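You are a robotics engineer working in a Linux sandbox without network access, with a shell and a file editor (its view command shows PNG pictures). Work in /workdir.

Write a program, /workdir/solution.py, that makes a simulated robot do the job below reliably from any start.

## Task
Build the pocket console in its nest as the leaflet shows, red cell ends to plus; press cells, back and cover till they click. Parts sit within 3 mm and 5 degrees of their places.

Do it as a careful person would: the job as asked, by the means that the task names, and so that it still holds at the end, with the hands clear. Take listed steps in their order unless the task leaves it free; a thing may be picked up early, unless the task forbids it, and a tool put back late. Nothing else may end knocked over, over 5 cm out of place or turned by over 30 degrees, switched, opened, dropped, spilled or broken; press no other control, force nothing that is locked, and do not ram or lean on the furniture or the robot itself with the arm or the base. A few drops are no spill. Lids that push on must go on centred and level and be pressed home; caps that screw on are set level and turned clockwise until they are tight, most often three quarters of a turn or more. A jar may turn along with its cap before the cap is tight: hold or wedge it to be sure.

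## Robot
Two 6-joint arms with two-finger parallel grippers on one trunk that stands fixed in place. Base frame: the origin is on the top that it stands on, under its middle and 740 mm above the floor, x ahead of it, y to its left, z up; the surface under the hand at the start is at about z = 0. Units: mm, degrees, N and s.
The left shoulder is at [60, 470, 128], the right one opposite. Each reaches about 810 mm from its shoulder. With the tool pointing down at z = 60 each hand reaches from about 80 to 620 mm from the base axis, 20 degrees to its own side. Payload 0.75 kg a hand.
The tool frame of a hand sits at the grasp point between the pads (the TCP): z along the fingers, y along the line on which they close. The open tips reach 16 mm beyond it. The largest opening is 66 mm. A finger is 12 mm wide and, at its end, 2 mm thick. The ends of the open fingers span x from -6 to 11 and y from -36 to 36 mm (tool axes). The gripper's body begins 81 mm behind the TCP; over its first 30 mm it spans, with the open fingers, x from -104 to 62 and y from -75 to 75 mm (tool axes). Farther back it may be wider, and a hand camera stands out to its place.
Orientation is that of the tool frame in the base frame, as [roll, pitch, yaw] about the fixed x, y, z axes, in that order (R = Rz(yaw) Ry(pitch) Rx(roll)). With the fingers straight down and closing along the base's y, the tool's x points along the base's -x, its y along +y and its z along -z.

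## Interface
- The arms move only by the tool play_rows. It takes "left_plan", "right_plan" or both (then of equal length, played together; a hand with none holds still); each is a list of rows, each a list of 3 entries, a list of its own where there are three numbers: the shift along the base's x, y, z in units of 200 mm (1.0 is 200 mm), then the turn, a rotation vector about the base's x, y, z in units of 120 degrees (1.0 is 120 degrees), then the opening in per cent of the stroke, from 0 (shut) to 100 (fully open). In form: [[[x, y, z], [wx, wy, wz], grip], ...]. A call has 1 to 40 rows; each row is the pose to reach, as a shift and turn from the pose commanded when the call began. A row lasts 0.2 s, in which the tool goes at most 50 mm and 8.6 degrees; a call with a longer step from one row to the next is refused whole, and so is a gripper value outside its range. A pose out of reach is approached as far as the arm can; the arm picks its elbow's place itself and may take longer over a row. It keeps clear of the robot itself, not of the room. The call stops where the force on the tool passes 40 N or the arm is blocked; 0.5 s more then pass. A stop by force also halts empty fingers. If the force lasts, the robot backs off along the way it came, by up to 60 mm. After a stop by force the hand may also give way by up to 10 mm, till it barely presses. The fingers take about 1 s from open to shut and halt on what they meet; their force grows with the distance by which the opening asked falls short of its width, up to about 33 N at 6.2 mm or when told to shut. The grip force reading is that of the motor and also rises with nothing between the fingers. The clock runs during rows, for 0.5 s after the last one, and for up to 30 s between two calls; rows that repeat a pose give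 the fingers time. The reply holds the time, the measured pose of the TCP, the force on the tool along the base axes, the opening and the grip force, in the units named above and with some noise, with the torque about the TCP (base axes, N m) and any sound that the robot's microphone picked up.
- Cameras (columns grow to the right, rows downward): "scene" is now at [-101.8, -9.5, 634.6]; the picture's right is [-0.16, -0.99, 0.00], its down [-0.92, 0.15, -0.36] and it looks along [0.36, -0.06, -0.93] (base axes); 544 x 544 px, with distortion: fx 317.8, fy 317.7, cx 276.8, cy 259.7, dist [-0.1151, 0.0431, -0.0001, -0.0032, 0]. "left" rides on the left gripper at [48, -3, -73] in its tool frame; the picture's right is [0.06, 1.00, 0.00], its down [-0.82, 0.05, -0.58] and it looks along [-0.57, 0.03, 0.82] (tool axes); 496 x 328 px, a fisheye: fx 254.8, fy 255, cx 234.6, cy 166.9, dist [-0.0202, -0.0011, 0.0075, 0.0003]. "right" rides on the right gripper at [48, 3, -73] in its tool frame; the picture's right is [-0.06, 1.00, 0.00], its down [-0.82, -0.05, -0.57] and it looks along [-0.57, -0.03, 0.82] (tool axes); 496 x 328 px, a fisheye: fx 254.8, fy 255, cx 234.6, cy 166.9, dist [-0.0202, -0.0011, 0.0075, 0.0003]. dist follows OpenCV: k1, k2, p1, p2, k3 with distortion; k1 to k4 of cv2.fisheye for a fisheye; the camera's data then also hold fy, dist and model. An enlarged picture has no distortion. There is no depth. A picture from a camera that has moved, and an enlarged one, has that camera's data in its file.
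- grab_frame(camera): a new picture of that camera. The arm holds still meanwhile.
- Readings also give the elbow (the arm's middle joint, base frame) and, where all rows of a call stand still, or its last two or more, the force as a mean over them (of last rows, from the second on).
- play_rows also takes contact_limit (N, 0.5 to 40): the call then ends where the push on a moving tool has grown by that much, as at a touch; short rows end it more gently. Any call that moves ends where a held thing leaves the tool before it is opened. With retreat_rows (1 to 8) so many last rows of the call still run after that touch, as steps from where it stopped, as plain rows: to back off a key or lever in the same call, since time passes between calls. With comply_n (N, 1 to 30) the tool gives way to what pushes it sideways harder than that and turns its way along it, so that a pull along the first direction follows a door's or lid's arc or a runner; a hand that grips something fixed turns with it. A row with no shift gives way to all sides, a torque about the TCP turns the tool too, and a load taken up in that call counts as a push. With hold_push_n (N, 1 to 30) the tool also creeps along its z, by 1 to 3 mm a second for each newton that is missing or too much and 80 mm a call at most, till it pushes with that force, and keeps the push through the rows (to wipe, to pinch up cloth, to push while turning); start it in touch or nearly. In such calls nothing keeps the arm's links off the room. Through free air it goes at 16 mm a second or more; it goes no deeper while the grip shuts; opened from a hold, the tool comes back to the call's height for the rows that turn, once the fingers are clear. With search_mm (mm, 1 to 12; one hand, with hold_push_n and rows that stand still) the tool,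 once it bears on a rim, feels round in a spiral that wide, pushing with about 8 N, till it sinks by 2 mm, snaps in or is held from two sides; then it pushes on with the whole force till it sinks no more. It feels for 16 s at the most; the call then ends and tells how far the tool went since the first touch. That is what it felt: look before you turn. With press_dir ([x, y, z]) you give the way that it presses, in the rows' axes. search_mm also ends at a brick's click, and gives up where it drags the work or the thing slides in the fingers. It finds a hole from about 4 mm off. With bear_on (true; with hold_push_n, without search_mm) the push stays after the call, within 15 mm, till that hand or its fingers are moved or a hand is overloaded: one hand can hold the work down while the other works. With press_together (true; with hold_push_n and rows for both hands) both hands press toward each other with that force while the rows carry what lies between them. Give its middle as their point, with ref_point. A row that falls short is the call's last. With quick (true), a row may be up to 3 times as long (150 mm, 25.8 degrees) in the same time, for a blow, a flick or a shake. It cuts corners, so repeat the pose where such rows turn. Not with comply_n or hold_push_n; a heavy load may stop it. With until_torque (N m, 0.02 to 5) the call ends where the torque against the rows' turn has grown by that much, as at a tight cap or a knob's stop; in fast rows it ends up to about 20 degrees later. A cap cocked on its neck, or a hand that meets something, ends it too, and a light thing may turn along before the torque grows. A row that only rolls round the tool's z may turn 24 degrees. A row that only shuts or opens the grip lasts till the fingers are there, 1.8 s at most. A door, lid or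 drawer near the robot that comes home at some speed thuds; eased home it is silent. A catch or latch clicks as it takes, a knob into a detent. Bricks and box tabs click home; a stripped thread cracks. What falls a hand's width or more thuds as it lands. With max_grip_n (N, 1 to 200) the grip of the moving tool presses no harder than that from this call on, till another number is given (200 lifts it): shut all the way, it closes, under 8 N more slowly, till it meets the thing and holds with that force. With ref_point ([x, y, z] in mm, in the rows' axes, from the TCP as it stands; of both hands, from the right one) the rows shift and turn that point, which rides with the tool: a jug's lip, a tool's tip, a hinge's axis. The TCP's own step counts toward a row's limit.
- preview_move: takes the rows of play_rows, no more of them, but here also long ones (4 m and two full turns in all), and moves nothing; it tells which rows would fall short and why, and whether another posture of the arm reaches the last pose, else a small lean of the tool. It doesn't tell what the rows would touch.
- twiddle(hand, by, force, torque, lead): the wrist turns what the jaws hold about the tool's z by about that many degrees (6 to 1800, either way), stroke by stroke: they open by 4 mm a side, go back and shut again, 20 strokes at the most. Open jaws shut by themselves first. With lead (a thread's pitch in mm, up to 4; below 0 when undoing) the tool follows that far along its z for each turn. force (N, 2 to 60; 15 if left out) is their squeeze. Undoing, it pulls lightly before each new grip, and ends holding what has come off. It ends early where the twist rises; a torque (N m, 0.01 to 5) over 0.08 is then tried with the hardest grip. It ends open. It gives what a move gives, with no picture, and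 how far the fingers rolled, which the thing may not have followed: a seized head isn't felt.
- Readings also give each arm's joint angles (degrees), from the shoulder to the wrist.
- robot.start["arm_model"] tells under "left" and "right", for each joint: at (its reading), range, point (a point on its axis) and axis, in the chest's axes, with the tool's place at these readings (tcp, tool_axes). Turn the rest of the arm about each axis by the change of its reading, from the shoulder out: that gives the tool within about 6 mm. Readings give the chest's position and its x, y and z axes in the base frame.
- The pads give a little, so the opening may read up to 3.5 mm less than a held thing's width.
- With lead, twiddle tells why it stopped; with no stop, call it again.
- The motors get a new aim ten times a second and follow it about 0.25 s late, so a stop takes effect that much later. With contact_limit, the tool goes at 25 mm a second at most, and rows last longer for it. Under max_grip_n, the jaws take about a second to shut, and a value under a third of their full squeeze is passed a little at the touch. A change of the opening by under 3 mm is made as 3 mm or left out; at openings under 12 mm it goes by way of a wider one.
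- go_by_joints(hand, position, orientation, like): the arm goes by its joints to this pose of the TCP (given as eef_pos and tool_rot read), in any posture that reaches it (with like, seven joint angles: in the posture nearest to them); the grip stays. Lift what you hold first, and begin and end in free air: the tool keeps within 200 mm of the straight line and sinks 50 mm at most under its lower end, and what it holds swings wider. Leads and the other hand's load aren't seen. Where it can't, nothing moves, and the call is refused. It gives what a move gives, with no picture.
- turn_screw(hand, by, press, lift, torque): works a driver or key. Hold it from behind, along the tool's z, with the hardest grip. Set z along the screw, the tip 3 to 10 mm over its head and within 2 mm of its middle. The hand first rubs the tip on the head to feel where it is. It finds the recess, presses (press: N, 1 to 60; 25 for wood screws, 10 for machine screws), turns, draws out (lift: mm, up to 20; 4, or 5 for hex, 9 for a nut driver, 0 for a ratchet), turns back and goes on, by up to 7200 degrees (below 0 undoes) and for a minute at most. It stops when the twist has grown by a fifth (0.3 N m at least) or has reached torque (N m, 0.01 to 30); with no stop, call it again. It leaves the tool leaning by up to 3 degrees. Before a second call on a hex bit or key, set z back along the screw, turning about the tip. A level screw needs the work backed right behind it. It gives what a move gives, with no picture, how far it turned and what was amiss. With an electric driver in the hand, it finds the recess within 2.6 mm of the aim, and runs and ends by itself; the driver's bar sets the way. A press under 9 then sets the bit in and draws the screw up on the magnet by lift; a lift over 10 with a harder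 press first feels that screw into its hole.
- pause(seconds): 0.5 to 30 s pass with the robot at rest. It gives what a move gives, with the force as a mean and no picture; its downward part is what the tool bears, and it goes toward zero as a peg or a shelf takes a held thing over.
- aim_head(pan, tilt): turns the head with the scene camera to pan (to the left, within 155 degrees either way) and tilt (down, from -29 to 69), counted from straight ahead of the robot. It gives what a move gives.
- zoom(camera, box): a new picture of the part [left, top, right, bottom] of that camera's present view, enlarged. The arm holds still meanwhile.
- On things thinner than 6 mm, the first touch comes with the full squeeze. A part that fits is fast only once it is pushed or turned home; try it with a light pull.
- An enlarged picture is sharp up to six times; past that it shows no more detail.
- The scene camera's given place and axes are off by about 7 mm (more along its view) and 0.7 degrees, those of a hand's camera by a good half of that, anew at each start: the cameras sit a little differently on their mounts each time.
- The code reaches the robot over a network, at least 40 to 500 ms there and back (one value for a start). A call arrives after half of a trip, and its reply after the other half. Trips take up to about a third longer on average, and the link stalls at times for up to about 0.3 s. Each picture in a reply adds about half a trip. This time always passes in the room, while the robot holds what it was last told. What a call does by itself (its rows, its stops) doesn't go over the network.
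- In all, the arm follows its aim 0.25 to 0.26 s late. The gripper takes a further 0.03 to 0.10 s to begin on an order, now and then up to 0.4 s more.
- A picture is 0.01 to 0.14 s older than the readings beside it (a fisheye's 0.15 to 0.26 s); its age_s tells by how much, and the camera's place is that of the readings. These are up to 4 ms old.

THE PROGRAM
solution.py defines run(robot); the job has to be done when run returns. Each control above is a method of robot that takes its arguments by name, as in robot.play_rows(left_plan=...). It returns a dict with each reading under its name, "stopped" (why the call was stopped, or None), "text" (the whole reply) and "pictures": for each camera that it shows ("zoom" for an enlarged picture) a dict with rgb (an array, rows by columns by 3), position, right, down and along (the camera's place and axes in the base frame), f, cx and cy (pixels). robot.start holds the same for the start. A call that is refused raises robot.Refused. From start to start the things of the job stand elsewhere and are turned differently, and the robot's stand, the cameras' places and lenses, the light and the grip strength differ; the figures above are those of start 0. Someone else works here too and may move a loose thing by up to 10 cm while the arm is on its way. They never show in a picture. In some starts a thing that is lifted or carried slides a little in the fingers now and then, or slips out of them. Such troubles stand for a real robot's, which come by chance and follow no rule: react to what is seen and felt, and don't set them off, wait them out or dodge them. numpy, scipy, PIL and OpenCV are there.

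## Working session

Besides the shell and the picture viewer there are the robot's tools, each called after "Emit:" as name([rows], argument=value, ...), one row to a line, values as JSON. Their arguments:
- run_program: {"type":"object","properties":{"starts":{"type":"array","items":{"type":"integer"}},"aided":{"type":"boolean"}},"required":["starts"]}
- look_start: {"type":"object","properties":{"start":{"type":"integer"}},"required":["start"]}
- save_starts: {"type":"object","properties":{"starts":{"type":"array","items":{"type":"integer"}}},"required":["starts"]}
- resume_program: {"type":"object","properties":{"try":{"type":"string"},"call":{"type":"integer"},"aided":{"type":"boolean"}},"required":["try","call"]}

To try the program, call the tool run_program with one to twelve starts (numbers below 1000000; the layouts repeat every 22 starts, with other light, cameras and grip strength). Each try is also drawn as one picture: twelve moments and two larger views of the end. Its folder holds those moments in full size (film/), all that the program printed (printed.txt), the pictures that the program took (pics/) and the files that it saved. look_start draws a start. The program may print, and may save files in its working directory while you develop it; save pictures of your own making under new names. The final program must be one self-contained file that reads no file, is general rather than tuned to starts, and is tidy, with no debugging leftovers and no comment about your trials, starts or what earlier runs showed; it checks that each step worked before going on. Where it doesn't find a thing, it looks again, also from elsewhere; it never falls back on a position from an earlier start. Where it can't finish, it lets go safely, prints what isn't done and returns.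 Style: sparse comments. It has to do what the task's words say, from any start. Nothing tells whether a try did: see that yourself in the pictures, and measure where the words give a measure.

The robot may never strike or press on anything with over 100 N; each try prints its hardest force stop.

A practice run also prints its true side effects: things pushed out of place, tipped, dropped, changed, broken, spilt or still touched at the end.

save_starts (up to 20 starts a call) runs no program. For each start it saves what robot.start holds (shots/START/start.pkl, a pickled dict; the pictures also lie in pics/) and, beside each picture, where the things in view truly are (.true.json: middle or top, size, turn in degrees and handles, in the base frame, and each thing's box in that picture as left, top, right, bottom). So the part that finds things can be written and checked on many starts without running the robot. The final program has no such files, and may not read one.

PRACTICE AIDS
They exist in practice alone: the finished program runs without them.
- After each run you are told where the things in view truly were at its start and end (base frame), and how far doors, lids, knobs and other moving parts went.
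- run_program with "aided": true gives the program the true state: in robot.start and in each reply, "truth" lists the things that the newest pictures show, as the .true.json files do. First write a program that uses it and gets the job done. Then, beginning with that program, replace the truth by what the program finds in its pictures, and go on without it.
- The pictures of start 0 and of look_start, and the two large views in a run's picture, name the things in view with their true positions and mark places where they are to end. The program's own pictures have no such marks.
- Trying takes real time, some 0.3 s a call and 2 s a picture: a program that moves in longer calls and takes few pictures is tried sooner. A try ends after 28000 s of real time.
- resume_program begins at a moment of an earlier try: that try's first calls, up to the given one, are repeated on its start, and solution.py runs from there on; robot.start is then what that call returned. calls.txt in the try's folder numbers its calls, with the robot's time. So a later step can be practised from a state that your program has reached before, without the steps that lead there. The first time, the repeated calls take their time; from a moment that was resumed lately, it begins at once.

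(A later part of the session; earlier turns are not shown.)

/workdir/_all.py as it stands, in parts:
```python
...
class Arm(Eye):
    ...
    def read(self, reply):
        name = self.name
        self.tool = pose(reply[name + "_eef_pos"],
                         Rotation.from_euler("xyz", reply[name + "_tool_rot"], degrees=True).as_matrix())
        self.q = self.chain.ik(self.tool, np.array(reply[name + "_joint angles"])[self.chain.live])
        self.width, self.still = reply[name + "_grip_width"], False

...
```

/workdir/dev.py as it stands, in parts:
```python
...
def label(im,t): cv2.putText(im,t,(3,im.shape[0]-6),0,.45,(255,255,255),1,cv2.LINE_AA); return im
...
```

Emit:
run_program(starts=[234,235,236,237,238,239,240,241,242,243,247,251])

```text
start 234: the program ran to its end; ended at 2122 s after 1354 calls; force stops 0; side effects: none; picture: runs/058_start234/film.png
truly, at the start (base frame, mm): screen module middle [192.0, -219.0, 14.0], turned -90.0 degrees; small speaker middle [141.0, -282.0, 14.0], turned -88.0 degrees; cross keycap middle [77.0, -186.0, 10.0], turned -63.0 degrees; round orange keycap middle [61.0, -337.0, 10.0], turned 176.0 degrees; round teal keycap middle [44.0, -250.0, 6.0], turned -85.0 degrees; shoulder keycap middle [90.0, -231.0, 15.0], turned -90.0 degrees; shoulder keycap middle [90.0, -295.0, 15.0], turned -90.0 degrees; round contact pad middle [194.0, -325.0, 13.0], turned -90.0 degrees; oval contact pad middle [138.0, -323.0, 13.0], turned -90.0 degrees; console main board middle [147.0, 205.0, 20.0], turned -103.0 degrees; small cell middle [80.0, 173.0, 14.0], turned -103.0 degrees; small cell middle [49.0, 180.0, 14.0], turned -103.0 degrees; console back middle [219.0, 189.0, 12.0], turned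 -103.0 degrees; battery cover middle [85.0, 266.0, 15.0], turned -103.0 degrees; yellow cloth middle [290.0, 486.0, 16.0], its own corners [[265.0, 555.0, 1.0], [214.0, 472.0, 1.0], [344.0, 367.0, 1.0], [384.0, 545.0, 1.0]], 34% lying open; orange t-shirt middle [298.0, -530.0, 30.0], its own corners (two of the hem, then the upper outer ends) [[221.0, -510.0, 2.0], [288.0, -559.0, 5.0], [286.0, -616.0, 1.0], [243.0, -441.0, 1.0]], the middle of its top edge [396.0, -555.0, 9.0], 18% lying open
truly, at the end (base frame, mm): cross keycap middle [167.0, -80.0, 23.0], turned -90.0 degrees; round orange keycap middle [171.0, 27.0, 23.0], turned 177.0 degrees; shoulder keycap middle [198.0, 22.0, 27.0], turned -90.0 degrees; oval contact pad middle [175.0, 20.0, 29.0], turned -62.0 degrees; console main board middle [171.0, -31.0, 38.0], turned -90.0 degrees; small cell middle [184.0, -31.0, 40.0], turned -90.0 degrees; small cell middle [157.0, -31.0, 40.0], turned -90.0 degrees; console back middle [219.0, -31.0, 26.0], turned -90.0 degrees; battery cover middle [85.0, 266.0, 15.0], turned -103.0 degrees; key tray middle [140.0, -265.0, 15.0], turned -90.0 degrees; board tray middle [145.0, 205.0, 15.0], turned -103.0 degrees; yellow cloth middle [290.0, 486.0, 16.0], its own corners [[265.0, 555.0, 1.0], [214.0, 472.0, 1.0], [344.0, 367.0, 1.0], [384.0, 545.0, 1.0]], 34% lying open; orange t-shirt middle [298.0, -530.0, 30.0], its own corners (two of the hem, then the upper outer ends) [[221.0, -510.0, 2.0], [288.0, -559.0, 5.0], [286.0, -616.0, 1.0], [243.0, -441.0, 1.0]], the middle of its top edge [396.0, -555.0, 9.0], 18% lying open; console face middle [170.0, -30.0, 29.0], turned -90.0 degrees; assembly nest middle [170.0, -30.0, 13.0], turned -90.0 degrees; teal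 handheld middle [220.0, 660.0, 9.0], turned 0.0 degrees
Stopped because there is no way to take hold of the back. Not fitted: back, cover.

start 235: the program ran to its end; ended at 1452 s after 1319 calls; force stops 0; side effects: none; picture: runs/058_start235/film.png
truly, at the start (base frame, mm): screen module middle [192.0, -219.0, 14.0], turned -90.0 degrees; small speaker middle [31.0, -193.0, 4.0], turned 9.0 degrees; cross keycap middle [194.0, -279.0, 16.0], turned -90.0 degrees; round orange keycap middle [161.0, -278.0, 10.0], turned 27.0 degrees; round teal keycap middle [133.0, -179.0, 10.0], turned -44.0 degrees; shoulder keycap middle [90.0, -231.0, 15.0], turned -90.0 degrees; shoulder keycap middle [90.0, -295.0, 15.0], turned -90.0 degrees; round contact pad middle [194.0, -325.0, 13.0], turned -90.0 degrees; oval contact pad middle [138.0, -323.0, 13.0], turned -90.0 degrees; console main board middle [131.0, 191.0, 20.0], turned -85.0 degrees; small cell middle [77.0, 140.0, 14.0], turned -85.0 degrees; small cell middle [45.0, 138.0, 14.0], turned -85.0 degrees; console back middle [204.0, 197.0, 12.0], turned -85.0 degrees; battery cover middle [53.0, 231.0, 15.0], turned -85.0 degrees; pocket console leaflet middle [419.0, -68.0, 133.0], turned -79.0 degrees; console face middle [170.0, -30.0, 29.0], turned -90.0 degrees
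truly, at the end (base frame, mm): console back middle [170.0, -29.0, 40.0], turned -90.0 degrees; battery cover middle [170.0, -29.0, 50.0], turned -90.0 degrees; key tray middle [140.0, -265.0, 15.0], turned -90.0 degrees; board tray middle [129.0, 191.0, 15.0], turned -85.0 degrees; yellow cloth middle [289.0, 487.0, 16.0], its own corners [[265.0, 555.0, 1.0], [214.0, 472.0, 1.0], [344.0, 367.0, 1.0], [384.0, 545.0, 1.0]], 34% lying open; orange t-shirt middle [299.0, -530.0, 30.0], its own corners (two of the hem, then the upper outer ends) [[221.0, -509.0, 2.0], [288.0, -559.0, 5.0], [286.0, -615.0, 1.0], [243.0, -441.0, 1.0]], the middle of its top edge [396.0, -555.0, 9.0], 18% lying open; pocket console leaflet middle [419.0, -68.0, 133.0], turned -79.0 degrees; console face middle [170.0, -29.0, 29.0], turned -90.0 degrees; assembly nest middle [170.0, -30.0, 13.0], turned -90.0 degrees; teal handheld middle [220.0, 660.0, 9.0], turned 0.0 degrees

start 236: the program ran to its end; ended at 1551 s after 1373 calls; force stops 0; side effects: none; picture: runs/058_start236/film.png
truly, at the start (base frame, mm): screen module middle [192.0, -219.0, 14.0], turned -90.0 degrees; small speaker middle [178.0, -164.0, 9.0], turned -179.0 degrees; cross keycap middle [194.0, -279.0, 16.0], turned -90.0 degrees; round orange keycap middle [154.0, -277.0, 10.0], turned 1.0 degrees; round teal keycap middle [69.0, -349.0, 10.0], turned -104.0 degrees; shoulder keycap middle [90.0, -231.0, 15.0], turned -90.0 degrees; shoulder keycap middle [90.0, -295.0, 15.0], turned -90.0 degrees; round contact pad middle [194.0, -325.0, 13.0], turned -90.0 degrees; oval contact pad middle [138.0, -323.0, 13.0], turned -90.0 degrees; console main board middle [137.0, 250.0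, 20.0], turned -72.0 degrees; small cell middle [96.0, 188.0, 14.0], turned -72.0 degrees; small cell middle [66.0, 178.0, 14.0], turned -72.0 degrees; console back middle [207.0, 273.0, 12.0], turned -72.0 degrees; battery cover middle [52.0, 270.0, 15.0], turned -72.0 degrees; pocket console leaflet middle [423.0, -100.0, 133.0], turned -85.0 degrees; console face middle [170.0, -30.0, 29.0], turned -90.0 degrees
truly, at the end (base frame, mm): console back middle [170.0, -29.0, 40.0], turned -90.0 degrees; battery cover middle [170.0, -29.0, 50.0], turned -90.0 degrees; key tray middle [140.0, -265.0, 15.0], turned -90.0 degrees; board tray middle [135.0, 249.0, 15.0], turned -72.0 degrees; yellow cloth middle [289.0, 487.0, 16.0], its own corners [[265.0, 555.0, 1.0], [214.0, 472.0, 1.0], [344.0, 367.0, 1.0], [384.0, 545.0, 1.0]], 34% lying open; orange t-shirt middle [299.0, -530.0, 30.0], its own corners (two of the hem, then the upper outer ends) [[221.0, -509.0, 2.0], [288.0, -559.0, 5.0], [286.0, -615.0, 1.0], [243.0, -441.0, 1.0]], the middle of its top edge [396.0, -555.0, 9.0], 18% lying open; pocket console leaflet middle [423.0, -100.0, 133.0], turned -85.0 degrees; console face middle [170.0, -29.0, 29.0], turned -90.0 degrees; assembly nest middle [170.0, -30.0, 13.0], turned -90.0 degrees; teal handheld middle [220.0, 660.0, 9.0], turned 0.0 degrees

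start 237: the program ran to its end; ended at 1593 s after 1371 calls; force stops 0; side effects: none; picture: runs/058_start237/film.png
truly, at the start (base frame, mm): screen module middle [192.0, -219.0, 14.0], turned -90.0 degrees; small speaker middle [65.0, -349.0, 11.0], turned -17.0 degrees; cross keycap middle [69.0, -187.0, 10.0], turned 8.0 degrees; round orange keycap middle [188.0, -159.0, 6.0], turned -12.0 degrees; round teal keycap middle [112.0, -185.0, 10.0], turned -180.0 degrees; shoulder keycap middle [90.0, -231.0, 15.0], turned -90.0 degrees; shoulder keycap middle [90.0, -295.0, 15.0], turned -90.0 degrees; round contact pad middle [194.0, -325.0, 13.0], turned -90.0 degrees; oval contact pad middle [138.0, -323.0, 13.0], turned -90.0 degrees; console main board middle [134.0, 199.0, 20.0], turned -100.0 degrees; small cell middle [69.0, 163.0, 14.0], turned -100.0 degrees; small cell middle [38.0, 168.0, 14.0], turned -100.0 degrees; console back middle [207.0, 186.0, 12.0], turned -100.0 degrees; battery cover middle [69.0, 256.0, 15.0], turned -100.0 degrees; pocket console leaflet middle [429.0, -36.0, 133.0], turned -93.0 degrees; console face middle [170.0, -30.0, 29.0], turned -90.0 degrees
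truly, at the end (base frame, mm): console back middle [170.0, -29.0, 40.0], turned -90.0 degrees; battery cover middle [170.0, -29.0, 50.0], turned -90.0 degrees; key tray middle [140.0, -265.0, 15.0], turned -90.0 degrees; board tray middle [132.0, 199.0, 15.0], turned -100.0 degrees; yellow cloth middle [289.0, 487.0, 16.0], its own corners [[265.0, 555.0, 1.0], [214.0, 472.0, 1.0], [344.0, 367.0, 1.0], [384.0, 545.0, 1.0]], 34% lying open; orange t-shirt middle [299.0, -530.0, 30.0], its own corners (two of the hem, then the upper outer ends) [[221.0, -509.0, 2.0], [288.0, -559.0, 5.0], [286.0, -615.0, 1.0], [243.0, -441.0, 1.0]], the middle of its top edge [396.0, -555.0, 9.0], 18% lying open; console face middle [170.0, -29.0, 29.0], turned -90.0 degrees; assembly nest middle [170.0, -30.0, 13.0], turned -90.0 degrees; teal handheld middle [220.0, 660.0, 9.0], turned 0.0 degrees; pocket console leaflet middle [429.0, -36.0, 133.0], turned -93.0 degrees; brown mailer right inner wall middle [76.0, 719.0, 2.0], turned to 0.0 degrees (shut 90.0, open 0.0)
truly, parts that move: brown mailer right inner wall turns from 90 (shut) to 0 (open) degrees: 0 at the start, 0 to 0 on the way, 0 at the end

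start 238: the program ran to its end; ended at 1281 s after 1138 calls; force stops 0; side effects: none; picture: runs/058_start238/film.png
truly, at the start (base frame, mm): screen module middle [192.0, -219.0, 14.0], turned -90.0 degrees; small speaker middle [95.0, -192.0, 8.0], turned -81.0 degrees; cross keycap middle [194.0, -279.0, 16.0], turned -90.0 degrees; round orange keycap middle [174.0, -162.0, 6.0], turned 36.0 degrees; round teal keycap middle [58.0, -161.0, 6.0], turned 140.0 degrees; shoulder keycap middle [90.0, -231.0, 15.0], turned -90.0 degrees; shoulder keycap middle [90.0, -295.0, 15.0], turned -90.0 degrees; round contact pad middle [194.0, -325.0, 13.0], turned -90.0 degrees; oval contact pad middle [138.0, -323.0, 13.0], turned -90.0 degrees; console main board middle [153.0, 208.0, 20.0], turned -97.0 degrees; small cell middle [90.0, 170.0, 14.0], turned -97.0 degrees; small cell middle [58.0, 174.0, 14.0], turned -97.0 degrees; console back middle [227.0, 199.0, 12.0], turned -97.0 degrees; battery cover middle [86.0, 263.0, 15.0], turned -97.0 degrees; pocket console leaflet middle [419.0, 51.0, 133.0], turned -85.0 degrees; console face middle [170.0, -30.0, 29.0], turned -90.0 degrees
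truly, at the end (base frame, mm): console back middle [170.0, -30.0, 40.0], turned -90.0 degrees; battery cover middle [170.0, -30.0, 50.0], turned -90.0 degrees; key tray middle [140.0, -265.0, 15.0], turned -90.0 degrees; board tray middle [151.0, 208.0, 15.0], turned -97.0 degrees; yellow cloth middle [290.0, 486.0, 16.0], its own corners [[265.0, 555.0, 1.0], [214.0, 472.0, 1.0], [344.0, 367.0, 1.0], [384.0, 545.0, 1.0]], 34% lying open; orange t-shirt middle [298.0, -530.0, 30.0], its own corners (two of the hem, then the upper outer ends) [[221.0, -510.0, 2.0], [288.0, -559.0, 5.0], [286.0, -616.0, 1.0], [243.0, -441.0, 1.0]], the middle of its top edge [396.0, -555.0, 9.0], 18% lying open; console face middle [170.0, -30.0, 29.0], turned -90.0 degrees; assembly nest middle [170.0, -30.0, 13.0], turned -90.0 degrees; pocket console leaflet middle [419.0, 51.0, 133.0], turned -85.0 degrees; teal handheld middle [220.0, 660.0, 9.0], turned 0.0 degrees

start 239: the program ran to its end; ended at 1408 s after 1249 calls; force stops 0; side effects: none; picture: runs/058_start239/film.png
truly, at the start (base frame, mm): screen module middle [192.0, -219.0, 14.0], turned -90.0 degrees; small speaker middle [87.0, -346.0, 8.0], turned -23.0 degrees; cross keycap middle [43.0, -225.0, 11.0], turned -105.0 degrees; round orange keycap middle [86.0, -197.0, 10.0], turned -114.0 degrees; round teal keycap middle [158.0, -223.0, 10.0], turned -116.0 degrees; shoulder keycap middle [90.0, -231.0, 15.0], turned -90.0 degrees; shoulder keycap middle [90.0, -295.0, 15.0], turned -90.0 degrees; round contact pad middle [194.0, -325.0, 13.0], turned -90.0 degrees; oval contact pad middle [138.0, -323.0, 13.0], turned -90.0 degrees; console main board middle [127.0, 195.0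, 20.0], turned -89.0 degrees; small cell middle [70.0, 148.0, 14.0], turned -89.0 degrees; small cell middle [38.0, 147.0, 14.0], turned -89.0 degrees; console back middle [201.0, 197.0, 12.0], turned -89.0 degrees; battery cover middle [52.0, 240.0, 15.0], turned -89.0 degrees; pocket console leaflet middle [420.0, 3.0, 133.0], turned -86.0 degrees; console face middle [170.0, -30.0, 29.0], turned -90.0 degrees
truly, at the end (base frame, mm): console back middle [170.0, -30.0, 40.0], turned -90.0 degrees; battery cover middle [170.0, -30.0, 50.0], turned -90.0 degrees; key tray middle [140.0, -265.0, 15.0], turned -90.0 degrees; board tray middle [125.0, 195.0, 15.0], turned -89.0 degrees; yellow cloth middle [290.0, 486.0, 16.0], its own corners [[265.0, 555.0, 1.0], [214.0, 472.0, 1.0], [344.0, 367.0, 1.0], [384.0, 545.0, 1.0]], 34% lying open; orange t-shirt middle [298.0, -530.0, 30.0], its own corners (two of the hem, then the upper outer ends) [[221.0, -510.0, 2.0], [288.0, -559.0, 5.0], [286.0, -616.0, 1.0], [243.0, -441.0, 1.0]], the middle of its top edge [396.0, -555.0, 9.0], 18% lying open; console face middle [170.0, -30.0, 29.0], turned -90.0 degrees; assembly nest middle [170.0, -30.0, 13.0], turned -90.0 degrees; teal handheld middle [220.0, 660.0, 9.0], turned 0.0 degrees; pocket console leaflet middle [420.0, 3.0, 133.0], turned -86.0 degrees

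start 240: the program ran to its end; ended at 2034 s after 1598 calls; force stops 0; side effects: none; picture: runs/058_start240/film.png
truly, at the start (base frame, mm): screen module middle [192.0, -219.0, 14.0], turned -90.0 degrees; small speaker middle [140.0, -189.0, 8.0], turned -93.0 degrees; cross keycap middle [44.0, -204.0, 11.0], turned 178.0 degrees; round orange keycap middle [137.0, -367.0, 6.0], turned -24.0 degrees; round teal keycap middle [143.0, -232.0, 10.0], turned 71.0 degrees; shoulder keycap middle [90.0, -231.0, 15.0], turned -90.0 degrees; shoulder keycap middle [90.0, -295.0, 15.0], turned -90.0 degrees; round contact pad middle [194.0, -325.0, 13.0], turned -90.0 degrees; oval contact pad middle [138.0, -323.0, 13.0], turned -90.0 degrees; console main board middle [142.0, 180.0, 20.0], turned -90.0 degrees; small cell middle [84.0, 134.0, 14.0], turned -90.0 degrees; small cell middle [52.0, 134.0, 14.0], turned -90.0 degrees; console back middle [216.0, 179.0, 12.0], turned -90.0 degrees; battery cover middle [68.0, 226.0, 15.0], turned -90.0 degrees; yellow cloth middle [290.0, 486.0, 16.0], its own corners [[265.0, 555.0, 1.0], [214.0, 472.0, 1.0], [344.0, 367.0, 1.0], [384.0, 545.0, 1.0]], 34% lying open; key tray middle [140.0, -265.0, 15.0], turned -90.0 degrees
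truly, at the end (base frame, mm): console back middle [170.0, -30.0, 40.0], turned -90.0 degrees; battery cover middle [170.0, -30.0, 50.0], turned -90.0 degrees; key tray middle [140.0, -265.0, 15.0], turned -90.0 degrees; yellow cloth middle [290.0, 486.0, 16.0], its own corners [[265.0, 555.0, 1.0], [214.0, 472.0, 1.0], [344.0, 367.0, 1.0], [384.0, 545.0, 1.0]], 34% lying open; board tray middle [140.0, 180.0, 15.0], turned -90.0 degrees; orange t-shirt middle [298.0, -530.0, 30.0], its own corners (two of the hem, then the upper outer ends) [[221.0, -510.0, 2.0], [288.0, -559.0, 5.0], [286.0, -616.0, 1.0], [243.0, -441.0, 1.0]], the middle of its top edge [396.0, -555.0, 9.0], 18% lying open; console face middle [170.0, -30.0, 29.0], turned -90.0 degrees; assembly nest middle [170.0, -30.0, 13.0], turned -90.0 degrees; teal handheld middle [220.0, 660.0, 9.0], turned 0.0 degrees; pocket console leaflet middle [427.0, -20.0, 133.0], turned -85.0 degrees

start 241: the program ran to its end; ended at 1956 s after 1337 calls; force stops 0; side effects: none; picture: runs/058_start241/film.png
truly, at the start (base frame, mm): screen module middle [192.0, -219.0, 14.0], turned -90.0 degrees; small speaker middle [108.0, -181.0, 11.0], turned -139.0 degrees; cross keycap middle [57.0, -253.0, 14.0], turned -149.0 degrees; round orange keycap middle [189.0, -172.0, 16.0], turned -12.0 degrees; round teal keycap middle [66.0, -350.0, 10.0], turned 71.0 degrees; shoulder keycap middle [90.0, -231.0, 15.0], turned -90.0 degrees; shoulder keycap middle [90.0, -295.0, 15.0], turned -90.0 degrees; round contact pad middle [194.0, -325.0, 13.0], turned -90.0 degrees; oval contact pad middle [138.0, -323.0, 13.0], turned -90.0 degrees; console main board middle [140.0,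 201.0, 20.0], turned -93.0 degrees; small cell middle [80.0, 158.0, 14.0], turned -93.0 degrees; small cell middle [48.0, 160.0, 14.0], turned -93.0 degrees; console back middle [214.0, 197.0, 12.0], turned -93.0 degrees; battery cover middle [69.0, 251.0, 15.0], turned -93.0 degrees; pocket console leaflet middle [429.0, -96.0, 133.0], turned -96.0 degrees; console face middle [170.0, -30.0, 29.0], turned -90.0 degrees
truly, at the end (base frame, mm): console back middle [170.0, -29.0, 40.0], turned -90.0 degrees; battery cover middle [170.0, -29.0, 50.0], turned -90.0 degrees; key tray middle [140.0, -265.0, 15.0], turned -90.0 degrees; board tray middle [138.0, 201.0, 15.0], turned -93.0 degrees; yellow cloth middle [289.0, 487.0, 16.0], its own corners [[265.0, 555.0, 1.0], [214.0, 472.0, 1.0], [344.0, 367.0, 1.0], [384.0, 545.0, 1.0]], 34% lying open; orange t-shirt middle [299.0, -530.0, 30.0], its own corners (two of the hem, then the upper outer ends) [[221.0, -509.0, 2.0], [288.0, -559.0, 5.0], [286.0, -615.0, 1.0], [243.0, -441.0, 1.0]], the middle of its top edge [396.0, -555.0, 9.0], 18% lying open; pocket console leaflet middle [429.0, -96.0, 133.0], turned -96.0 degrees; console face middle [170.0, -29.0, 29.0], turned -90.0 degrees; assembly nest middle [170.0, -30.0, 13.0], turned -90.0 degrees; teal handheld middle [220.0, 660.0, 9.0], turned 0.0 degrees

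start 242: the program ran to its end; ended at 1814 s after 1846 calls; force stops 0; side effects: none; picture: runs/058_start242/film.png
truly, at the start (base frame, mm): screen module middle [192.0, -219.0, 14.0], turned -90.0 degrees; small speaker middle [95.0, -337.0, 8.0], turned 138.0 degrees; cross keycap middle [139.0, -371.0, 8.0], turned -45.0 degrees; round orange keycap middle [59.0, -238.0, 10.0], turned 62.0 degrees; round teal keycap middle [86.0, -182.0, 10.0], turned -112.0 degrees; shoulder keycap middle [90.0, -231.0, 15.0], turned -90.0 degrees; shoulder keycap middle [90.0, -295.0, 15.0], turned -90.0 degrees; round contact pad middle [194.0, -325.0, 13.0], turned -90.0 degrees; oval contact pad middle [138.0, -323.0, 13.0], turned -90.0 degrees; console main board middle [145.0, 195.0, 20.0], turned -94.0 degrees; small cell middle [84.0, 153.0, 14.0], turned -94.0 degrees; small cell middle [52.0, 155.0, 14.0], turned -94.0 degrees; console back middle [219.0, 190.0, 12.0], turned -94.0 degrees; battery cover middle [75.0, 246.0, 15.0], turned -94.0 degrees; yellow cloth middle [290.0, 486.0, 16.0], its own corners [[265.0, 555.0, 1.0], [214.0, 472.0, 1.0], [344.0, 367.0, 1.0], [384.0, 545.0, 1.0]], 34% lying open; key tray middle [140.0, -265.0, 15.0], turned -90.0 degrees
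truly, at the end (base frame, mm): console back middle [170.0, -30.0, 40.0], turned -90.0 degrees; battery cover middle [170.0, -30.0, 50.0], turned -90.0 degrees; key tray middle [141.0, -266.0, 15.0], turned -90.0 degrees; board tray middle [143.0, 195.0, 15.0], turned -94.0 degrees; yellow cloth middle [290.0, 486.0, 16.0], its own corners [[265.0, 555.0, 1.0], [214.0, 472.0, 1.0], [344.0, 367.0, 1.0], [384.0, 545.0, 1.0]], 34% lying open; orange t-shirt middle [298.0, -530.0, 30.0], its own corners (two of the hem, then the upper outer ends) [[221.0, -510.0, 2.0], [288.0, -559.0, 5.0], [286.0, -616.0, 1.0], [243.0, -441.0, 1.0]], the middle of its top edge [396.0, -555.0, 9.0], 18% lying open; console face middle [170.0, -30.0, 29.0], turned -90.0 degrees; assembly nest middle [170.0, -30.0, 13.0], turned -90.0 degrees; pocket console leaflet middle [428.0, 59.0, 133.0], turned -94.0 degrees; teal handheld middle [220.0, 660.0, 9.0], turned 0.0 degrees; brown mailer right inner wall middle [76.0, 719.0, 2.0], turned to 0.0 degrees (shut 90.0, open 0.0)
truly, parts that move: brown mailer right inner wall turns from 90 (shut) to 0 (open) degrees: 0 at the start, 0 to 0 on the way, 0 at the end

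start 243: the program ran to its end; ended at 1718 s after 1386 calls; force stops 0; side effects: none; picture: runs/058_start243/film.png
truly, at the start (base frame, mm): screen module middle [192.0, -219.0, 14.0], turned -90.0 degrees; small speaker middle [62.0, -183.0, 11.0], turned 61.0 degrees; cross keycap middle [91.0, -335.0, 10.0], turned 82.0 degrees; round orange keycap middle [136.0, -161.0, 6.0], turned -33.0 degrees; round teal keycap middle [43.0, -210.0, 6.0], turned 55.0 degrees; shoulder keycap middle [90.0, -231.0, 15.0], turned -90.0 degrees; shoulder keycap middle [90.0, -295.0, 15.0], turned -90.0 degrees; round contact pad middle [194.0, -325.0, 13.0], turned -90.0 degrees; oval contact pad middle [138.0, -323.0, 13.0], turned -90.0 degrees; console main board middle [136.0, 226.0, 20.0], turned -93.0 degrees; small cell middle [76.0, 183.0, 14.0], turned -93.0 degrees; small cell middle [44.0, 185.0, 14.0], turned -93.0 degrees; console back middle [210.0, 222.0, 12.0], turned -93.0 degrees; battery cover middle [65.0, 276.0, 15.0], turned -93.0 degrees; pocket console leaflet middle [419.0, 84.0, 133.0], turned -91.0 degrees; console face middle [170.0, -30.0, 29.0], turned -90.0 degrees
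truly, at the end (base frame, mm): shoulder keycap middle [198.0, -81.0, 27.0], turned -90.0 degrees; console back middle [170.0, -29.0, 40.0], turned -90.0 degrees; battery cover middle [170.0, -29.0, 50.0], turned -90.0 degrees; key tray middle [141.0, -265.0, 15.0], turned -90.0 degrees; board tray middle [134.0, 226.0, 15.0], turned -93.0 degrees; yellow cloth middle [290.0, 486.0, 16.0], its own corners [[265.0, 555.0, 1.0], [214.0, 472.0, 1.0], [344.0, 367.0, 1.0], [384.0, 545.0, 1.0]], 34% lying open; orange t-shirt middle [298.0, -530.0, 30.0], its own corners (two of the hem, then the upper outer ends) [[221.0, -510.0, 2.0], [288.0, -559.0, 5.0], [286.0, -616.0, 1.0], [243.0, -441.0, 1.0]], the middle of its top edge [396.0, -555.0, 9.0], 18% lying open; pocket console leaflet middle [419.0, 84.0, 133.0], turned -91.0 degrees; console face middle [170.0, -29.0, 29.0], turned -90.0 degrees; assembly nest middle [170.0, -30.0, 13.0], turned -90.0 degrees; teal handheld middle [220.0, 660.0, 9.0], turned 0.0 degrees

start 247: the program ran to its end; ended at 1383 s after 1258 calls; force stops 0; side effects: none; picture: runs/058_start247/film.png
truly, at the start (base frame, mm): screen module middle [188.0, -221.0, 14.0], turned -90.0 degrees; small speaker middle [170.0, -167.0, 9.0], turned -175.0 degrees; cross keycap middle [191.0, -281.0, 16.0], turned -90.0 degrees; round orange keycap middle [223.0, -163.0, 6.0], turned 91.0 degrees; round teal keycap middle [70.0, -345.0, 10.0], turned -14.0 degrees; shoulder keycap middle [86.0, -233.0, 15.0], turned -90.0 degrees; shoulder keycap middle [86.0, -297.0, 15.0], turned -90.0 degrees; round contact pad middle [191.0, -327.0, 13.0], turned -90.0 degrees; oval contact pad middle [135.0, -325.0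, 13.0], turned -90.0 degrees; console main board middle [157.0, 199.0, 20.0], turned -90.0 degrees; small cell middle [99.0, 152.0, 14.0], turned -90.0 degrees; small cell middle [67.0, 152.0, 14.0], turned -90.0 degrees; console back middle [231.0, 199.0, 12.0], turned -90.0 degrees; battery cover middle [83.0, 244.0, 15.0], turned -90.0 degrees; pocket console leaflet middle [430.0, -27.0, 133.0], turned -87.0 degrees; console face middle [170.0, -30.0, 29.0], turned -90.0 degrees
truly, at the end (base frame, mm): console back middle [170.0, -30.0, 40.0], turned -90.0 degrees; battery cover middle [170.0, -30.0, 50.0], turned -90.0 degrees; key tray middle [137.0, -267.0, 15.0], turned -90.0 degrees; board tray middle [155.0, 198.0, 15.0], turned -90.0 degrees; yellow cloth middle [290.0, 486.0, 16.0], its own corners [[265.0, 555.0, 1.0], [214.0, 472.0, 1.0], [344.0, 367.0, 1.0], [384.0, 545.0, 1.0]], 34% lying open; orange t-shirt middle [298.0, -530.0, 30.0], its own corners (two of the hem, then the upper outer ends) [[221.0, -510.0, 2.0], [288.0, -559.0, 5.0], [286.0, -616.0, 1.0], [243.0, -441.0, 1.0]], the middle of its top edge [396.0, -555.0, 9.0], 18% lying open; console face middle [170.0, -30.0, 29.0], turned -90.0 degrees; assembly nest middle [170.0, -30.0, 13.0], turned -90.0 degrees; teal handheld middle [220.0, 660.0, 9.0], turned 0.0 degrees; pocket console leaflet middle [430.0, -27.0, 133.0], turned -87.0 degrees; brown mailer right inner wall middle [76.0, 719.0, 2.0], turned to 0.0 degrees (shut 90.0, open 0.0)
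truly, parts that move: brown mailer right inner wall turns from 90 (shut) to 0 (open) degrees: 0 at the start, 0 to 0 on the way, 0 at the end

start 251: the program ran to its end; ended at 1669 s after 1396 calls; force stops 1, the hardest at 40 N; side effects: none; picture: runs/058_start251/film.png
truly, at the start (base frame, mm): screen module middle [192.0, -219.0, 14.0], turned -90.0 degrees; small speaker middle [132.0, -366.0, 9.0], turned -117.0 degrees; cross keycap middle [194.0, -279.0, 16.0], turned -90.0 degrees; round orange keycap middle [52.0, -204.0, 16.0], turned 30.0 degrees; round teal keycap middle [123.0, -224.0, 10.0], turned 88.0 degrees; shoulder keycap middle [90.0, -231.0, 15.0], turned -90.0 degrees; shoulder keycap middle [90.0, -295.0, 15.0], turned -90.0 degrees; round contact pad middle [194.0, -325.0, 13.0], turned -90.0 degrees; oval contact pad middle [138.0, -323.0, 13.0], turned -90.0 degrees; console main board middle [132.0, 227.0, 20.0], turned -91.0 degrees; small cell middle [73.0, 182.0, 14.0], turned -91.0 degrees; small cell middle [41.0, 182.0, 14.0], turned -91.0 degrees; console back middle [206.0, 226.0, 12.0], turned -91.0 degrees; battery cover middle [58.0, 274.0, 15.0], turned -91.0 degrees; yellow cloth middle [289.0, 487.0, 16.0], its own corners [[265.0, 555.0, 1.0], [214.0, 472.0, 1.0], [344.0, 367.0, 1.0], [384.0, 545.0, 1.0]], 34% lying open; key tray middle [140.0, -265.0, 15.0], turned -90.0 degrees
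truly, at the end (base frame, mm): console back middle [170.0, -29.0, 40.0], turned -90.0 degrees; battery cover middle [170.0, -29.0, 50.0], turned -90.0 degrees; key tray middle [140.0, -265.0, 15.0], turned -90.0 degrees; board tray middle [130.0, 227.0, 15.0], turned -91.0 degrees; yellow cloth middle [289.0, 487.0, 16.0], its own corners [[265.0, 555.0, 1.0], [214.0, 472.0, 1.0], [344.0, 367.0, 1.0], [384.0, 545.0, 1.0]], 34% lying open; orange t-shirt middle [299.0, -530.0, 30.0], its own corners (two of the hem, then the upper outer ends) [[221.0, -509.0, 2.0], [288.0, -559.0, 5.0], [286.0, -615.0, 1.0], [243.0, -441.0, 1.0]], the middle of its top edge [396.0, -555.0, 9.0], 18% lying open; console face middle [170.0, -29.0, 29.0], turned -90.0 degrees; assembly nest middle [170.0, -30.0, 13.0], turned -90.0 degrees; teal handheld middle [220.0, 660.0, 9.0], turned 0.0 degrees; pocket console leaflet middle [430.0, -29.0, 133.0], turned -97.0 degrees
```

```bash
cd /workdir; python - <<'E'
import itertools
L=[l.split() for l in open('runs/058_start234/calls.txt')]
out=[]
for k,g in itertools.groupby(L,key=lambda l:l[3]):
    g=list(g); out.append(f"{g[0][0]}:{k[:4]}x{len(g)}" if len(g)>1 else k[:4])
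print(' '.join(out[-175:]))
E
ls runs/058_start234/pics/*.png | xargs -n1 basename | sort -n | tail -n 110 | head -n 50 | tr '\n' ' '; grep -n -A16 "^def back_shape\|^def nest_shape" src/e_models.py; cat src/e_pose.py
```

```text
1126:playx3 grab zoom play go_b prev play 1135:zoomx3 prev 1139:playx2 grab zoom prev 1144:playx2 grab zoom prev 1149:playx2 grab zoom play go_b prev play 1157:zoomx3 prev 1161:playx2 grab zoom prev 1166:playx2 grab zoom prev 1171:playx2 grab zoom play go_b prev play 1179:zoomx3 prev 1183:playx2 grab zoom prev 1188:playx2 grab zoom prev 1193:playx2 grab zoom play go_b prev play 1201:zoomx3 prev 1205:playx2 grab zoom prev 1210:playx2 grab zoom prev 1215:playx2 grab zoom play go_b prev play 1223:zoomx3 prev 1227:playx2 grab zoom prev 1232:playx2 grab zoom prev 1237:playx2 grab zoom play go_b prev play 1245:zoomx3 prev 1249:playx3 grab zoom prev 1255:playx2 grab zoom prev 1260:playx2 grab zoom play go_b prev play 1268:zoomx3 prev 1272:playx2 grab zoom prev 1277:playx2 grab zoom prev 1282:playx2 grab zoom play go_b prev play 1290:zoomx3 prev 1294:playx2 grab zoom prev 1299:playx3 grab zoom prev 1305:playx2 grab zoom play go_b prev play 1313:zoomx3 prev 1317:playx2 grab zoom prev 1322:playx2 grab zoom prev 1327:playx2 grab zoom play go_b prev play 1335:zoomx3 prev 1339:playx2 grab zoom prev 1344:playx2 grab zoom prev 1349:playx2 grab zoom prev play
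1089_left.png 1090_zoom.png 1123_left.png 1124_zoom.png 1128_left.png 1129_zoom.png 1134_left.png 1135_left.png 1148_left.png 1156_left.png 1160_left.png 1170_zoom.png 1171_zoom.png 1172_zoom.png 1177_left.png 1178_zoom.png 1182_left.png 1183_zoom.png 1188_left.png 1189_zoom.png 1194_zoom.png 1195_zoom.png 1196_zoom.png 1201_left.png 1202_zoom.png 1206_left.png 1207_zoom.png 1211_left.png 1212_zoom.png 1217_zoom.png 1218_zoom.png 1219_zoom.png 1223_left.png 1224_zoom.png 1228_left.png 1229_zoom.png 1233_left.png 1234_zoom.png 1240_zoom.png 1241_zoom.png 1242_zoom.png 1246_left.png 1247_zoom.png 1251_left.png 1252_zoom.png 1256_left.png 1257_zoom.png 1262_zoom.png 1263_zoom.png 1264_zoom.png 40:def nest_shape():
41-    clamps = [clamp for s in SIGNS for clamp in (block(s * 30.2, s * 37, -25.9, 25.9, 14.5, 24.3, IVORY),
42-                                                 block(-19.9, 19.9, s * 73, s * 80, 14.5, 24.3, IVORY))]
43-    return Shape([slab(0, 0, 94.1, 182.3, 0, 14.5, STEEL)] + clamps)
44-
45-
46-def tray_shape(x, y, stands):
47-    solids = [slab(0, 0, 2 * x, 2 * y, 0, 4, TAN), block(x - 2.65, x, -39, 39, 9.9, 30, traced=False)]
48-    for s in SIGNS:
49-        solids += [block(s * x, s * (x - 2.65), -y, y, 4, 9.9, TAN),
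50-                   block(2.65 - x, x - 2.65, s * y, s * (y - 2.65), 4, 9.9, TAN)]
51-    return Shape(solids + stands)
52-
53-
54-def key_tray_shape():
55-    stands = [(54, -14, 21.7, 21.7), (-2, 56, 15.7, 15.7), (-2, 18, 10.6, 10.6), (-2, -14.4, 10.6, 10.6),
56-              (-50.6, 34, 9.8, 21.9), (-50.6, -30, 9.8, 21.9), (54, -60, 18, 18), (-2, -58, 10, 25.8)]
--
129:def back_shape():
130-    cuts = [slab(0, 0, 43, 52, 14.7, 16.6), slab(0, 0, 54.3, 140.3, -1, 14.8)]
131-    return Shape([slab(0, 0, 57.8, 143.8, 0, 16.6, PURPLE, holes=cuts)])
132-
133-
134-def cover_shape():
135-    return Shape([slab(0, 0, 46.4, 56.2, 3.5, 7, SLATE), slab(0, 0, 41.3, 49.8, 0.7, 3.5, SLATE),
136-                  slab(0, 0, 38, 48, 7, 8.2, SLATE, traced=False)])
137-
138-
139-@lru_cache(maxsize=None)
140-def jaws(width):
141-    """Both fingers in the hand's frame, whose origin lies between their ends."""
142-    solids = []
143-    for s in SIGNS:
144-        def cut(x0, x1, y0, y1):
145-            return [(x, s * (width / 2 + y)) for x, y in ((x0, y0), (x1, y0), (x1, y1), (x0, y1))]


# ---------------------------------------------------------------- how a loose part lies

def attitudes(part):
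    """Rotations that cover the ways in which a part can come to rest."""
    found, fine, large = [], part.axis == 2 or part.turns == 4, part.shape.size > 25
    for tilt in np.arange(0, 181, 15) if fine else (0, 14, 28, 90, 152, 166, 180) if large else (0, 25, 50, 90, 180):
        ways = 1 + int((24 if large else 20 if fine else 13) * abs(np.sin(np.radians(tilt))) + 1e-6)
        pitch = 15 if ways == 1 else 90 if fine or tilt == 90 else 22.5
        spins = [0] if part.axis == 2 else np.arange(0, 360 / part.turns, pitch)
        found += [turn(z=way) @ turn(y=tilt) @ turn(z=spin)
                  for way in np.arange(ways) * 360 / ways for spin in spins]
    return found


class Relief:
    """The heights of the known bodies round a point, on which a part must rest."""

    def __init__(self, bodies, point, part):
        eye, self.part = np.r_[point[:2], 5000], part
        self.grid = lattice(np.r_[point[:2], 0], (36 + 1.5 * part.shape.size,) * 2, 1.0)
        self.height = 5000 - cast(bodies, eye, unit(self.grid - eye).reshape(-1, 3))[0].reshape(self.grid.shape[:2])
        self.limits = ndimage.minimum_filter(self.height, 4), ndimage.maximum_filter(self.height, 3)
        self.points = part.points[::1 + len(part.points) // 150] - part.shape.middle

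    def bearing(self, R, spots):
        """The least and greatest height of the part's middle over each spot, when it is turned by R."""
        points = apply(R, self.points)
        cells = np.round(spots[..., None, :2] + points[:, :2] - self.grid[0, 0, :2]).astype(int)
        cells = cells.clip(0, len(self.grid) - 1)
        return [(height[cells[..., 0], cells[..., 1]] - points[:, 2]).max(-1) for height in self.limits]

    def amiss(self, R, spots, heights):
        """How far the part would be sunk in; floating counts less, for it may lie on something unknown."""
        low, high = self.bearing(R, spots)
        return np.maximum(low - 0.4 - heights, 0) + 0.3 * np.clip(heights - high - 0.7, 0, 6)

    def places(self, point):
        """Places round a point where the part's middle can lie, and how likely each one is."""
        size = self.part.shape.size
        spots, heights = lattice(np.r_[point[:2], 0], (30 + size / 2,) * 2, 2.0)[:, :, None], np.arange(3, 60, 2.0)
        tilted = [turn(z=way) @ turn(y=tilt) for way in range(0, 360, 60) for tilt in (350 / size, 700 / size)]
        amiss = np.min([self.amiss(R, spots, heights) for R in [np.eye(4)] + tilted], 0)
        away = np.linalg.norm((spots - point)[..., :2], axis=-1)
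        chance = np.exp(-0.5 * (amiss / 1.2) ** 2 - 0.5 * (away / (12 + size / 3)) ** 2) * (amiss < 1.7)
        return (spots + np.outer(heights, [0, 0, 1]))[chance > 0.02], chance[chance > 0.02]


def sweep(views, others, relief, point, turns, reach, pitch):
    """Tries a part turned in many ways at places all round a point; gives the best pose for each turn, best first."""
    shape, steps = relief.part.shape, np.arange(-reach, reach + 0.01, pitch)
    places = point + np.stack(np.meshgrid(steps, steps, steps, indexing="ij"), -1)
    evidence = np.array([-2 * shape.size * relief.amiss(R, places[:, :, :1], places[..., 2]).ravel() for R in turns])
    places = places.reshape(-1, 3)
    for view, near in zip(views, others):
        fineness = scale(view, point)
        cell = max(1, round(0.8 * pitch * fineness))
        offsets = view.project(places) - view.project(point)
        cells, which = np.unique(np.round(offsets / cell), axis=0, return_inverse=True)
        for k, R in enumerate(turns):
            T = shift(*point) @ R @ shift(*-shape.middle)
            lift = np.clip(relief.bearing(R, point)[0] - point[2], 0, reach)
            trace = Trace(view, shape, shift(z=lift) @ T, near, 60)
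            if len(trace.points) > 5:
                evidence[k] += trace.evidence(T, cell * cells, 0.45 * cell, fineness)[which.ravel()]
    ranked = np.argsort(-evidence.max(1))
    return [shift(*places[evidence[k].argmax()]) @ turns[k] @ shift(*-shape.middle) for k in ranked]


def recognise(views, relief, point, around):
    """Finds a part's pose near a point, from views of several sides."""
    part, others = relief.part, [around(view) for view in views]
    shape, centre, turns = part.shape, shift(*part.shape.middle), attitudes(part)

    def refine(T):
        return fit(views, shape, T, around, min(0.13 * shape.size, 3.5), (3, 3, 3, 12, 12, 12),
                   slack=np.clip(shape.size / 80, 0.15, 0.5), count=120)

    def worth(found):
        middle = apply(found.T, shape.middle)
        amiss = relief.amiss(pose(R=found.T[:3, :3]), middle, middle[2])
        return found.evidence + min(shape.size, 23) * (0.5 * found.T[2, 2] - 3 * amiss)

    def polish(found, stride):
        steps = stride * np.eye(5, 6) * np.repeat([1, 130 / shape.size], 3)
        starts = [nudge(found.T @ centre, sign * step) @ inv(centre) for step in steps for sign in SIGNS]
        return max([found, *map(refine, starts)], key=worth)

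    for reach, pitch, stride in ((7.0, 1.4, 2), (3.2, 0.8, 1)):
        ranked = sweep(views, others, relief, point, turns[::stride], reach, pitch)
        point = np.median([apply(T, shape.middle) for T in ranked[:3]], 0)
    tried = []
    for T in ranked:
        if len(tried) < 8 and all(np.linalg.norm(gap(other, part.like(T, other))[3:]) > 20 for other in tried):
            tried.append(T)
    best = max(map(refine, tried), key=worth)
    if shape.size > 25:
        flips = [centre @ turn(*180 * axis) @ inv(centre) for axis in np.eye(4, 3)]
        best = max((polish(polish(refine(best.T @ flip), 3.0), 1.5) for flip in flips), key=worth)
    best = polish(best, 1.5)
    if part.turns == 4:
        best = max([best] + [refine(best.T @ turn(z=spin)) for spin in range(10, 90, 10)], key=worth)
    return best
```

View /workdir/runs/058_start234/film.png

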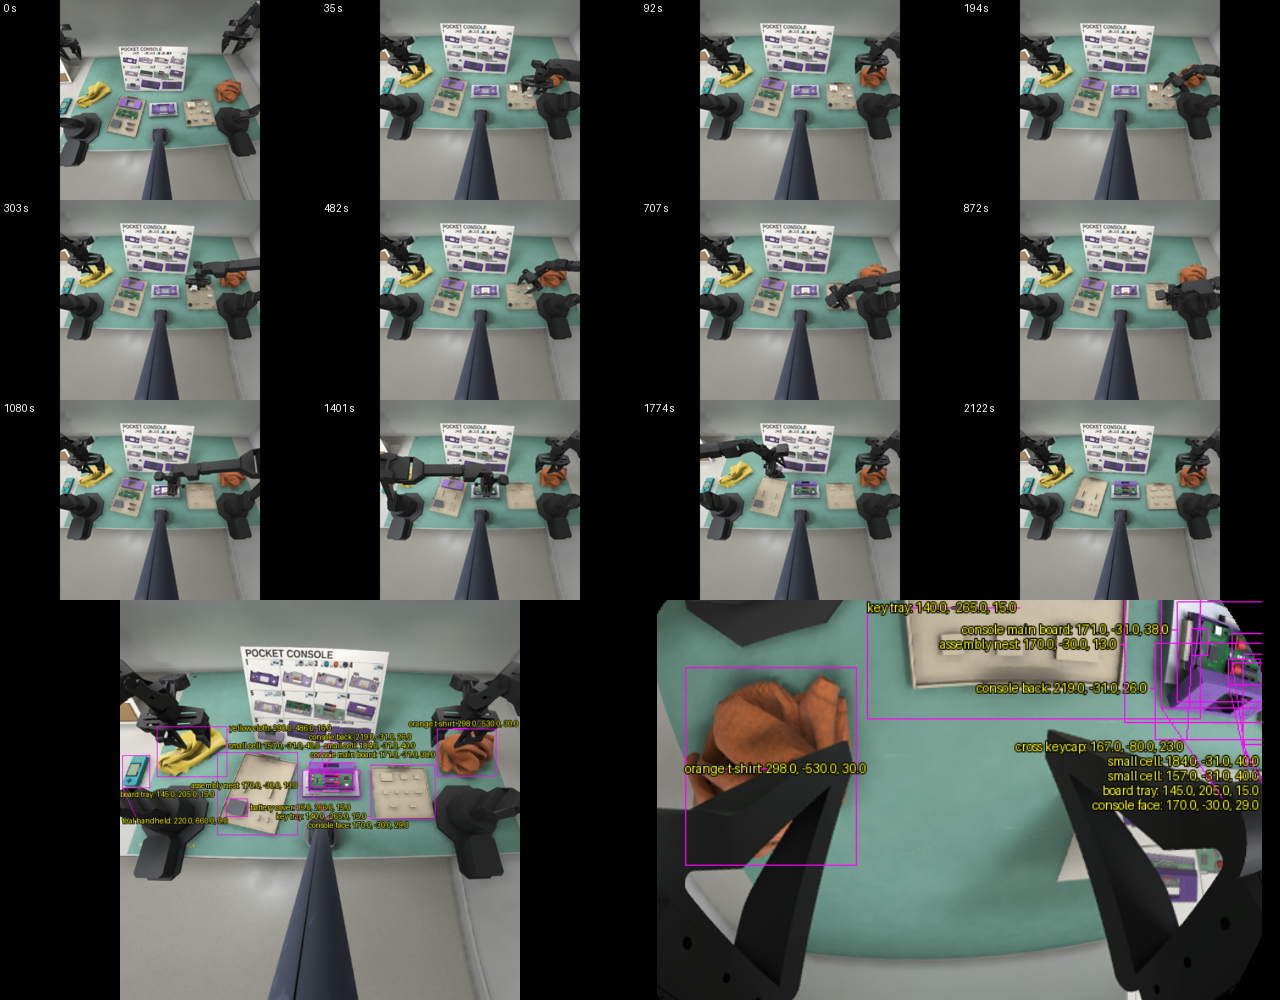

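```bash
cd /workdir && sed -n '1096,1136p' runs/058_start234/calls.txt | awk '{printf "%s:%s:%s ",$1,$2,substr($4,1,4)}'; python - <<'E'
exec(open('dev2.py').read())
ims=[]
for n in ['1148_left','1156_left','1160_left','1178_zoom','1183_zoom','1189_zoom']:
    im=cv2.imread(f'runs/058_start234/pics/{n}.png')[...,::-1]; k=460/max(im.shape); im=cv2.resize(im,None,fx=k,fy=k); im=np.clip(255*(im/255.)**(1/1.3),0,255).astype(np.uint8)
    c=np.zeros((460,460,3),np.uint8); c[:im.shape[0],:im.shape[1]]=im[:460,:460]
    ims.append(label(c,n))
out(ims,3)
E
echo; cat rebuild.py; cat t51.py | head -50
```

```text
1096:1462.8:play 1097:1463.8:play 1098:1464.1:grab 1099:1464.7:prev 1100:1471.1:play 1101:1472.1:play 1102:1472.4:grab 1103:1473.0:prev 1104:1476.4:play 1105:1477.8:play 1106:1478.1:prev 1107:1479.9:play 1108:1480.9:go_b 1109:1481.3:prev 1110:1485.3:play 1111:1485.6:zoom 1112:1487.8:zoom 1113:1488.2:zoom 1114:1490.7:play 1115:1491.6:prev 1116:1495.4:play 1117:1496.4:play 1118:1496.7:grab 1119:1497.2:zoom 1120:1497.9:prev 1121:1501.3:play 1122:1502.2:play 1123:1502.5:grab 1124:1503.0:zoom 1125:1503.7:prev 1126:1507.2:play 1127:1508.2:play 1128:1509.2:play 1129:1509.6:grab 1130:1510.1:zoom 1131:1541.6:play 1132:1542.7:go_b 1133:1543.0:prev 1134:1547.0:play 1135:1547.3:zoom 1136:1547.8:zoom 
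exec(open('/workdir/dev2.py').read())
def rebuild(run,n,t=None,layout=0,load=None,name='right'):
    """A Builder in the state of view n of a logged try (robot always says yes)."""
    L=runlog(run); v=getview(L,n); st=start(layout)
    class R:
        start=st
        class Refused(Exception): pass
        def aim_head(s,**k): return {}
        def grab_frame(s,**k): return st
        def preview_move(s,**k): return {'text':''}
    b=Builder(Listener(R()))
    for f in (b.face,b.keys,b.boards):
        T=v.world[f.name]; b.calibration.enter(f,[*T[:3,3],np.degrees(np.arctan2(T[1,0],T[0,0]))],[1]*4); b.fixtures.append(f)
    P={p.name:p for p in b.parts}
    for k,T in v.world.items():
        if k in P: P[k].put(b.keys,T); P[k].known=True
    arm=getattr(b,name); Rd=[l for l in L['log'] if l['kind']=='read' and l['arm']==name and l['T'] is not None]
    from scipy.optimize import least_squares
    near=sorted([l for l in Rd if l['t']<=v.t],key=lambda l:v.t-l['t'])[:4]; sl=b.calibration.slots[arm]
    b.calibration.x[sl]=least_squares(lambda x:np.r_[np.concatenate([gap(arm.posed(x,l['q']),l['T']) for l in near]),.03*x],np.zeros(12)).x
    l=near[0]; arm.q,arm.width,arm.command=l['q'],l['w'],l['cmd']
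    if load: arm.load=P[load]; P[load].put(arm,v.world[load]); arm.span=l['w']+1
    if t: l=min(Rd,key=lambda l:abs(l['t']-t)); arm.q=l['q']
    return L,b,arm,P
exec(open('/workdir/dev2.py').read())
L=runlog('050_start220')
for l in L['log']:
    if l['kind']=='read' and l['arm']=='right' and 397<l['t']<412: print(l['t'],l['T'][:3,3],l['q'].round(1),l['f'],l['w'],l['ff'])
L2=runlog('050_start210')
for l in L2['log']:
    if l['kind']=='read' and l['arm']=='left' and 1632<l['t']<1648: print(l['t'],l['T'][:3,3],(l['cmd']@TIP)[:3,3],l['q'].round(1),l['f'],l['w'],l['ff'])
out(show(L,[99,104,106],size=400)+show(L2,[248,250],size=400),3)
```

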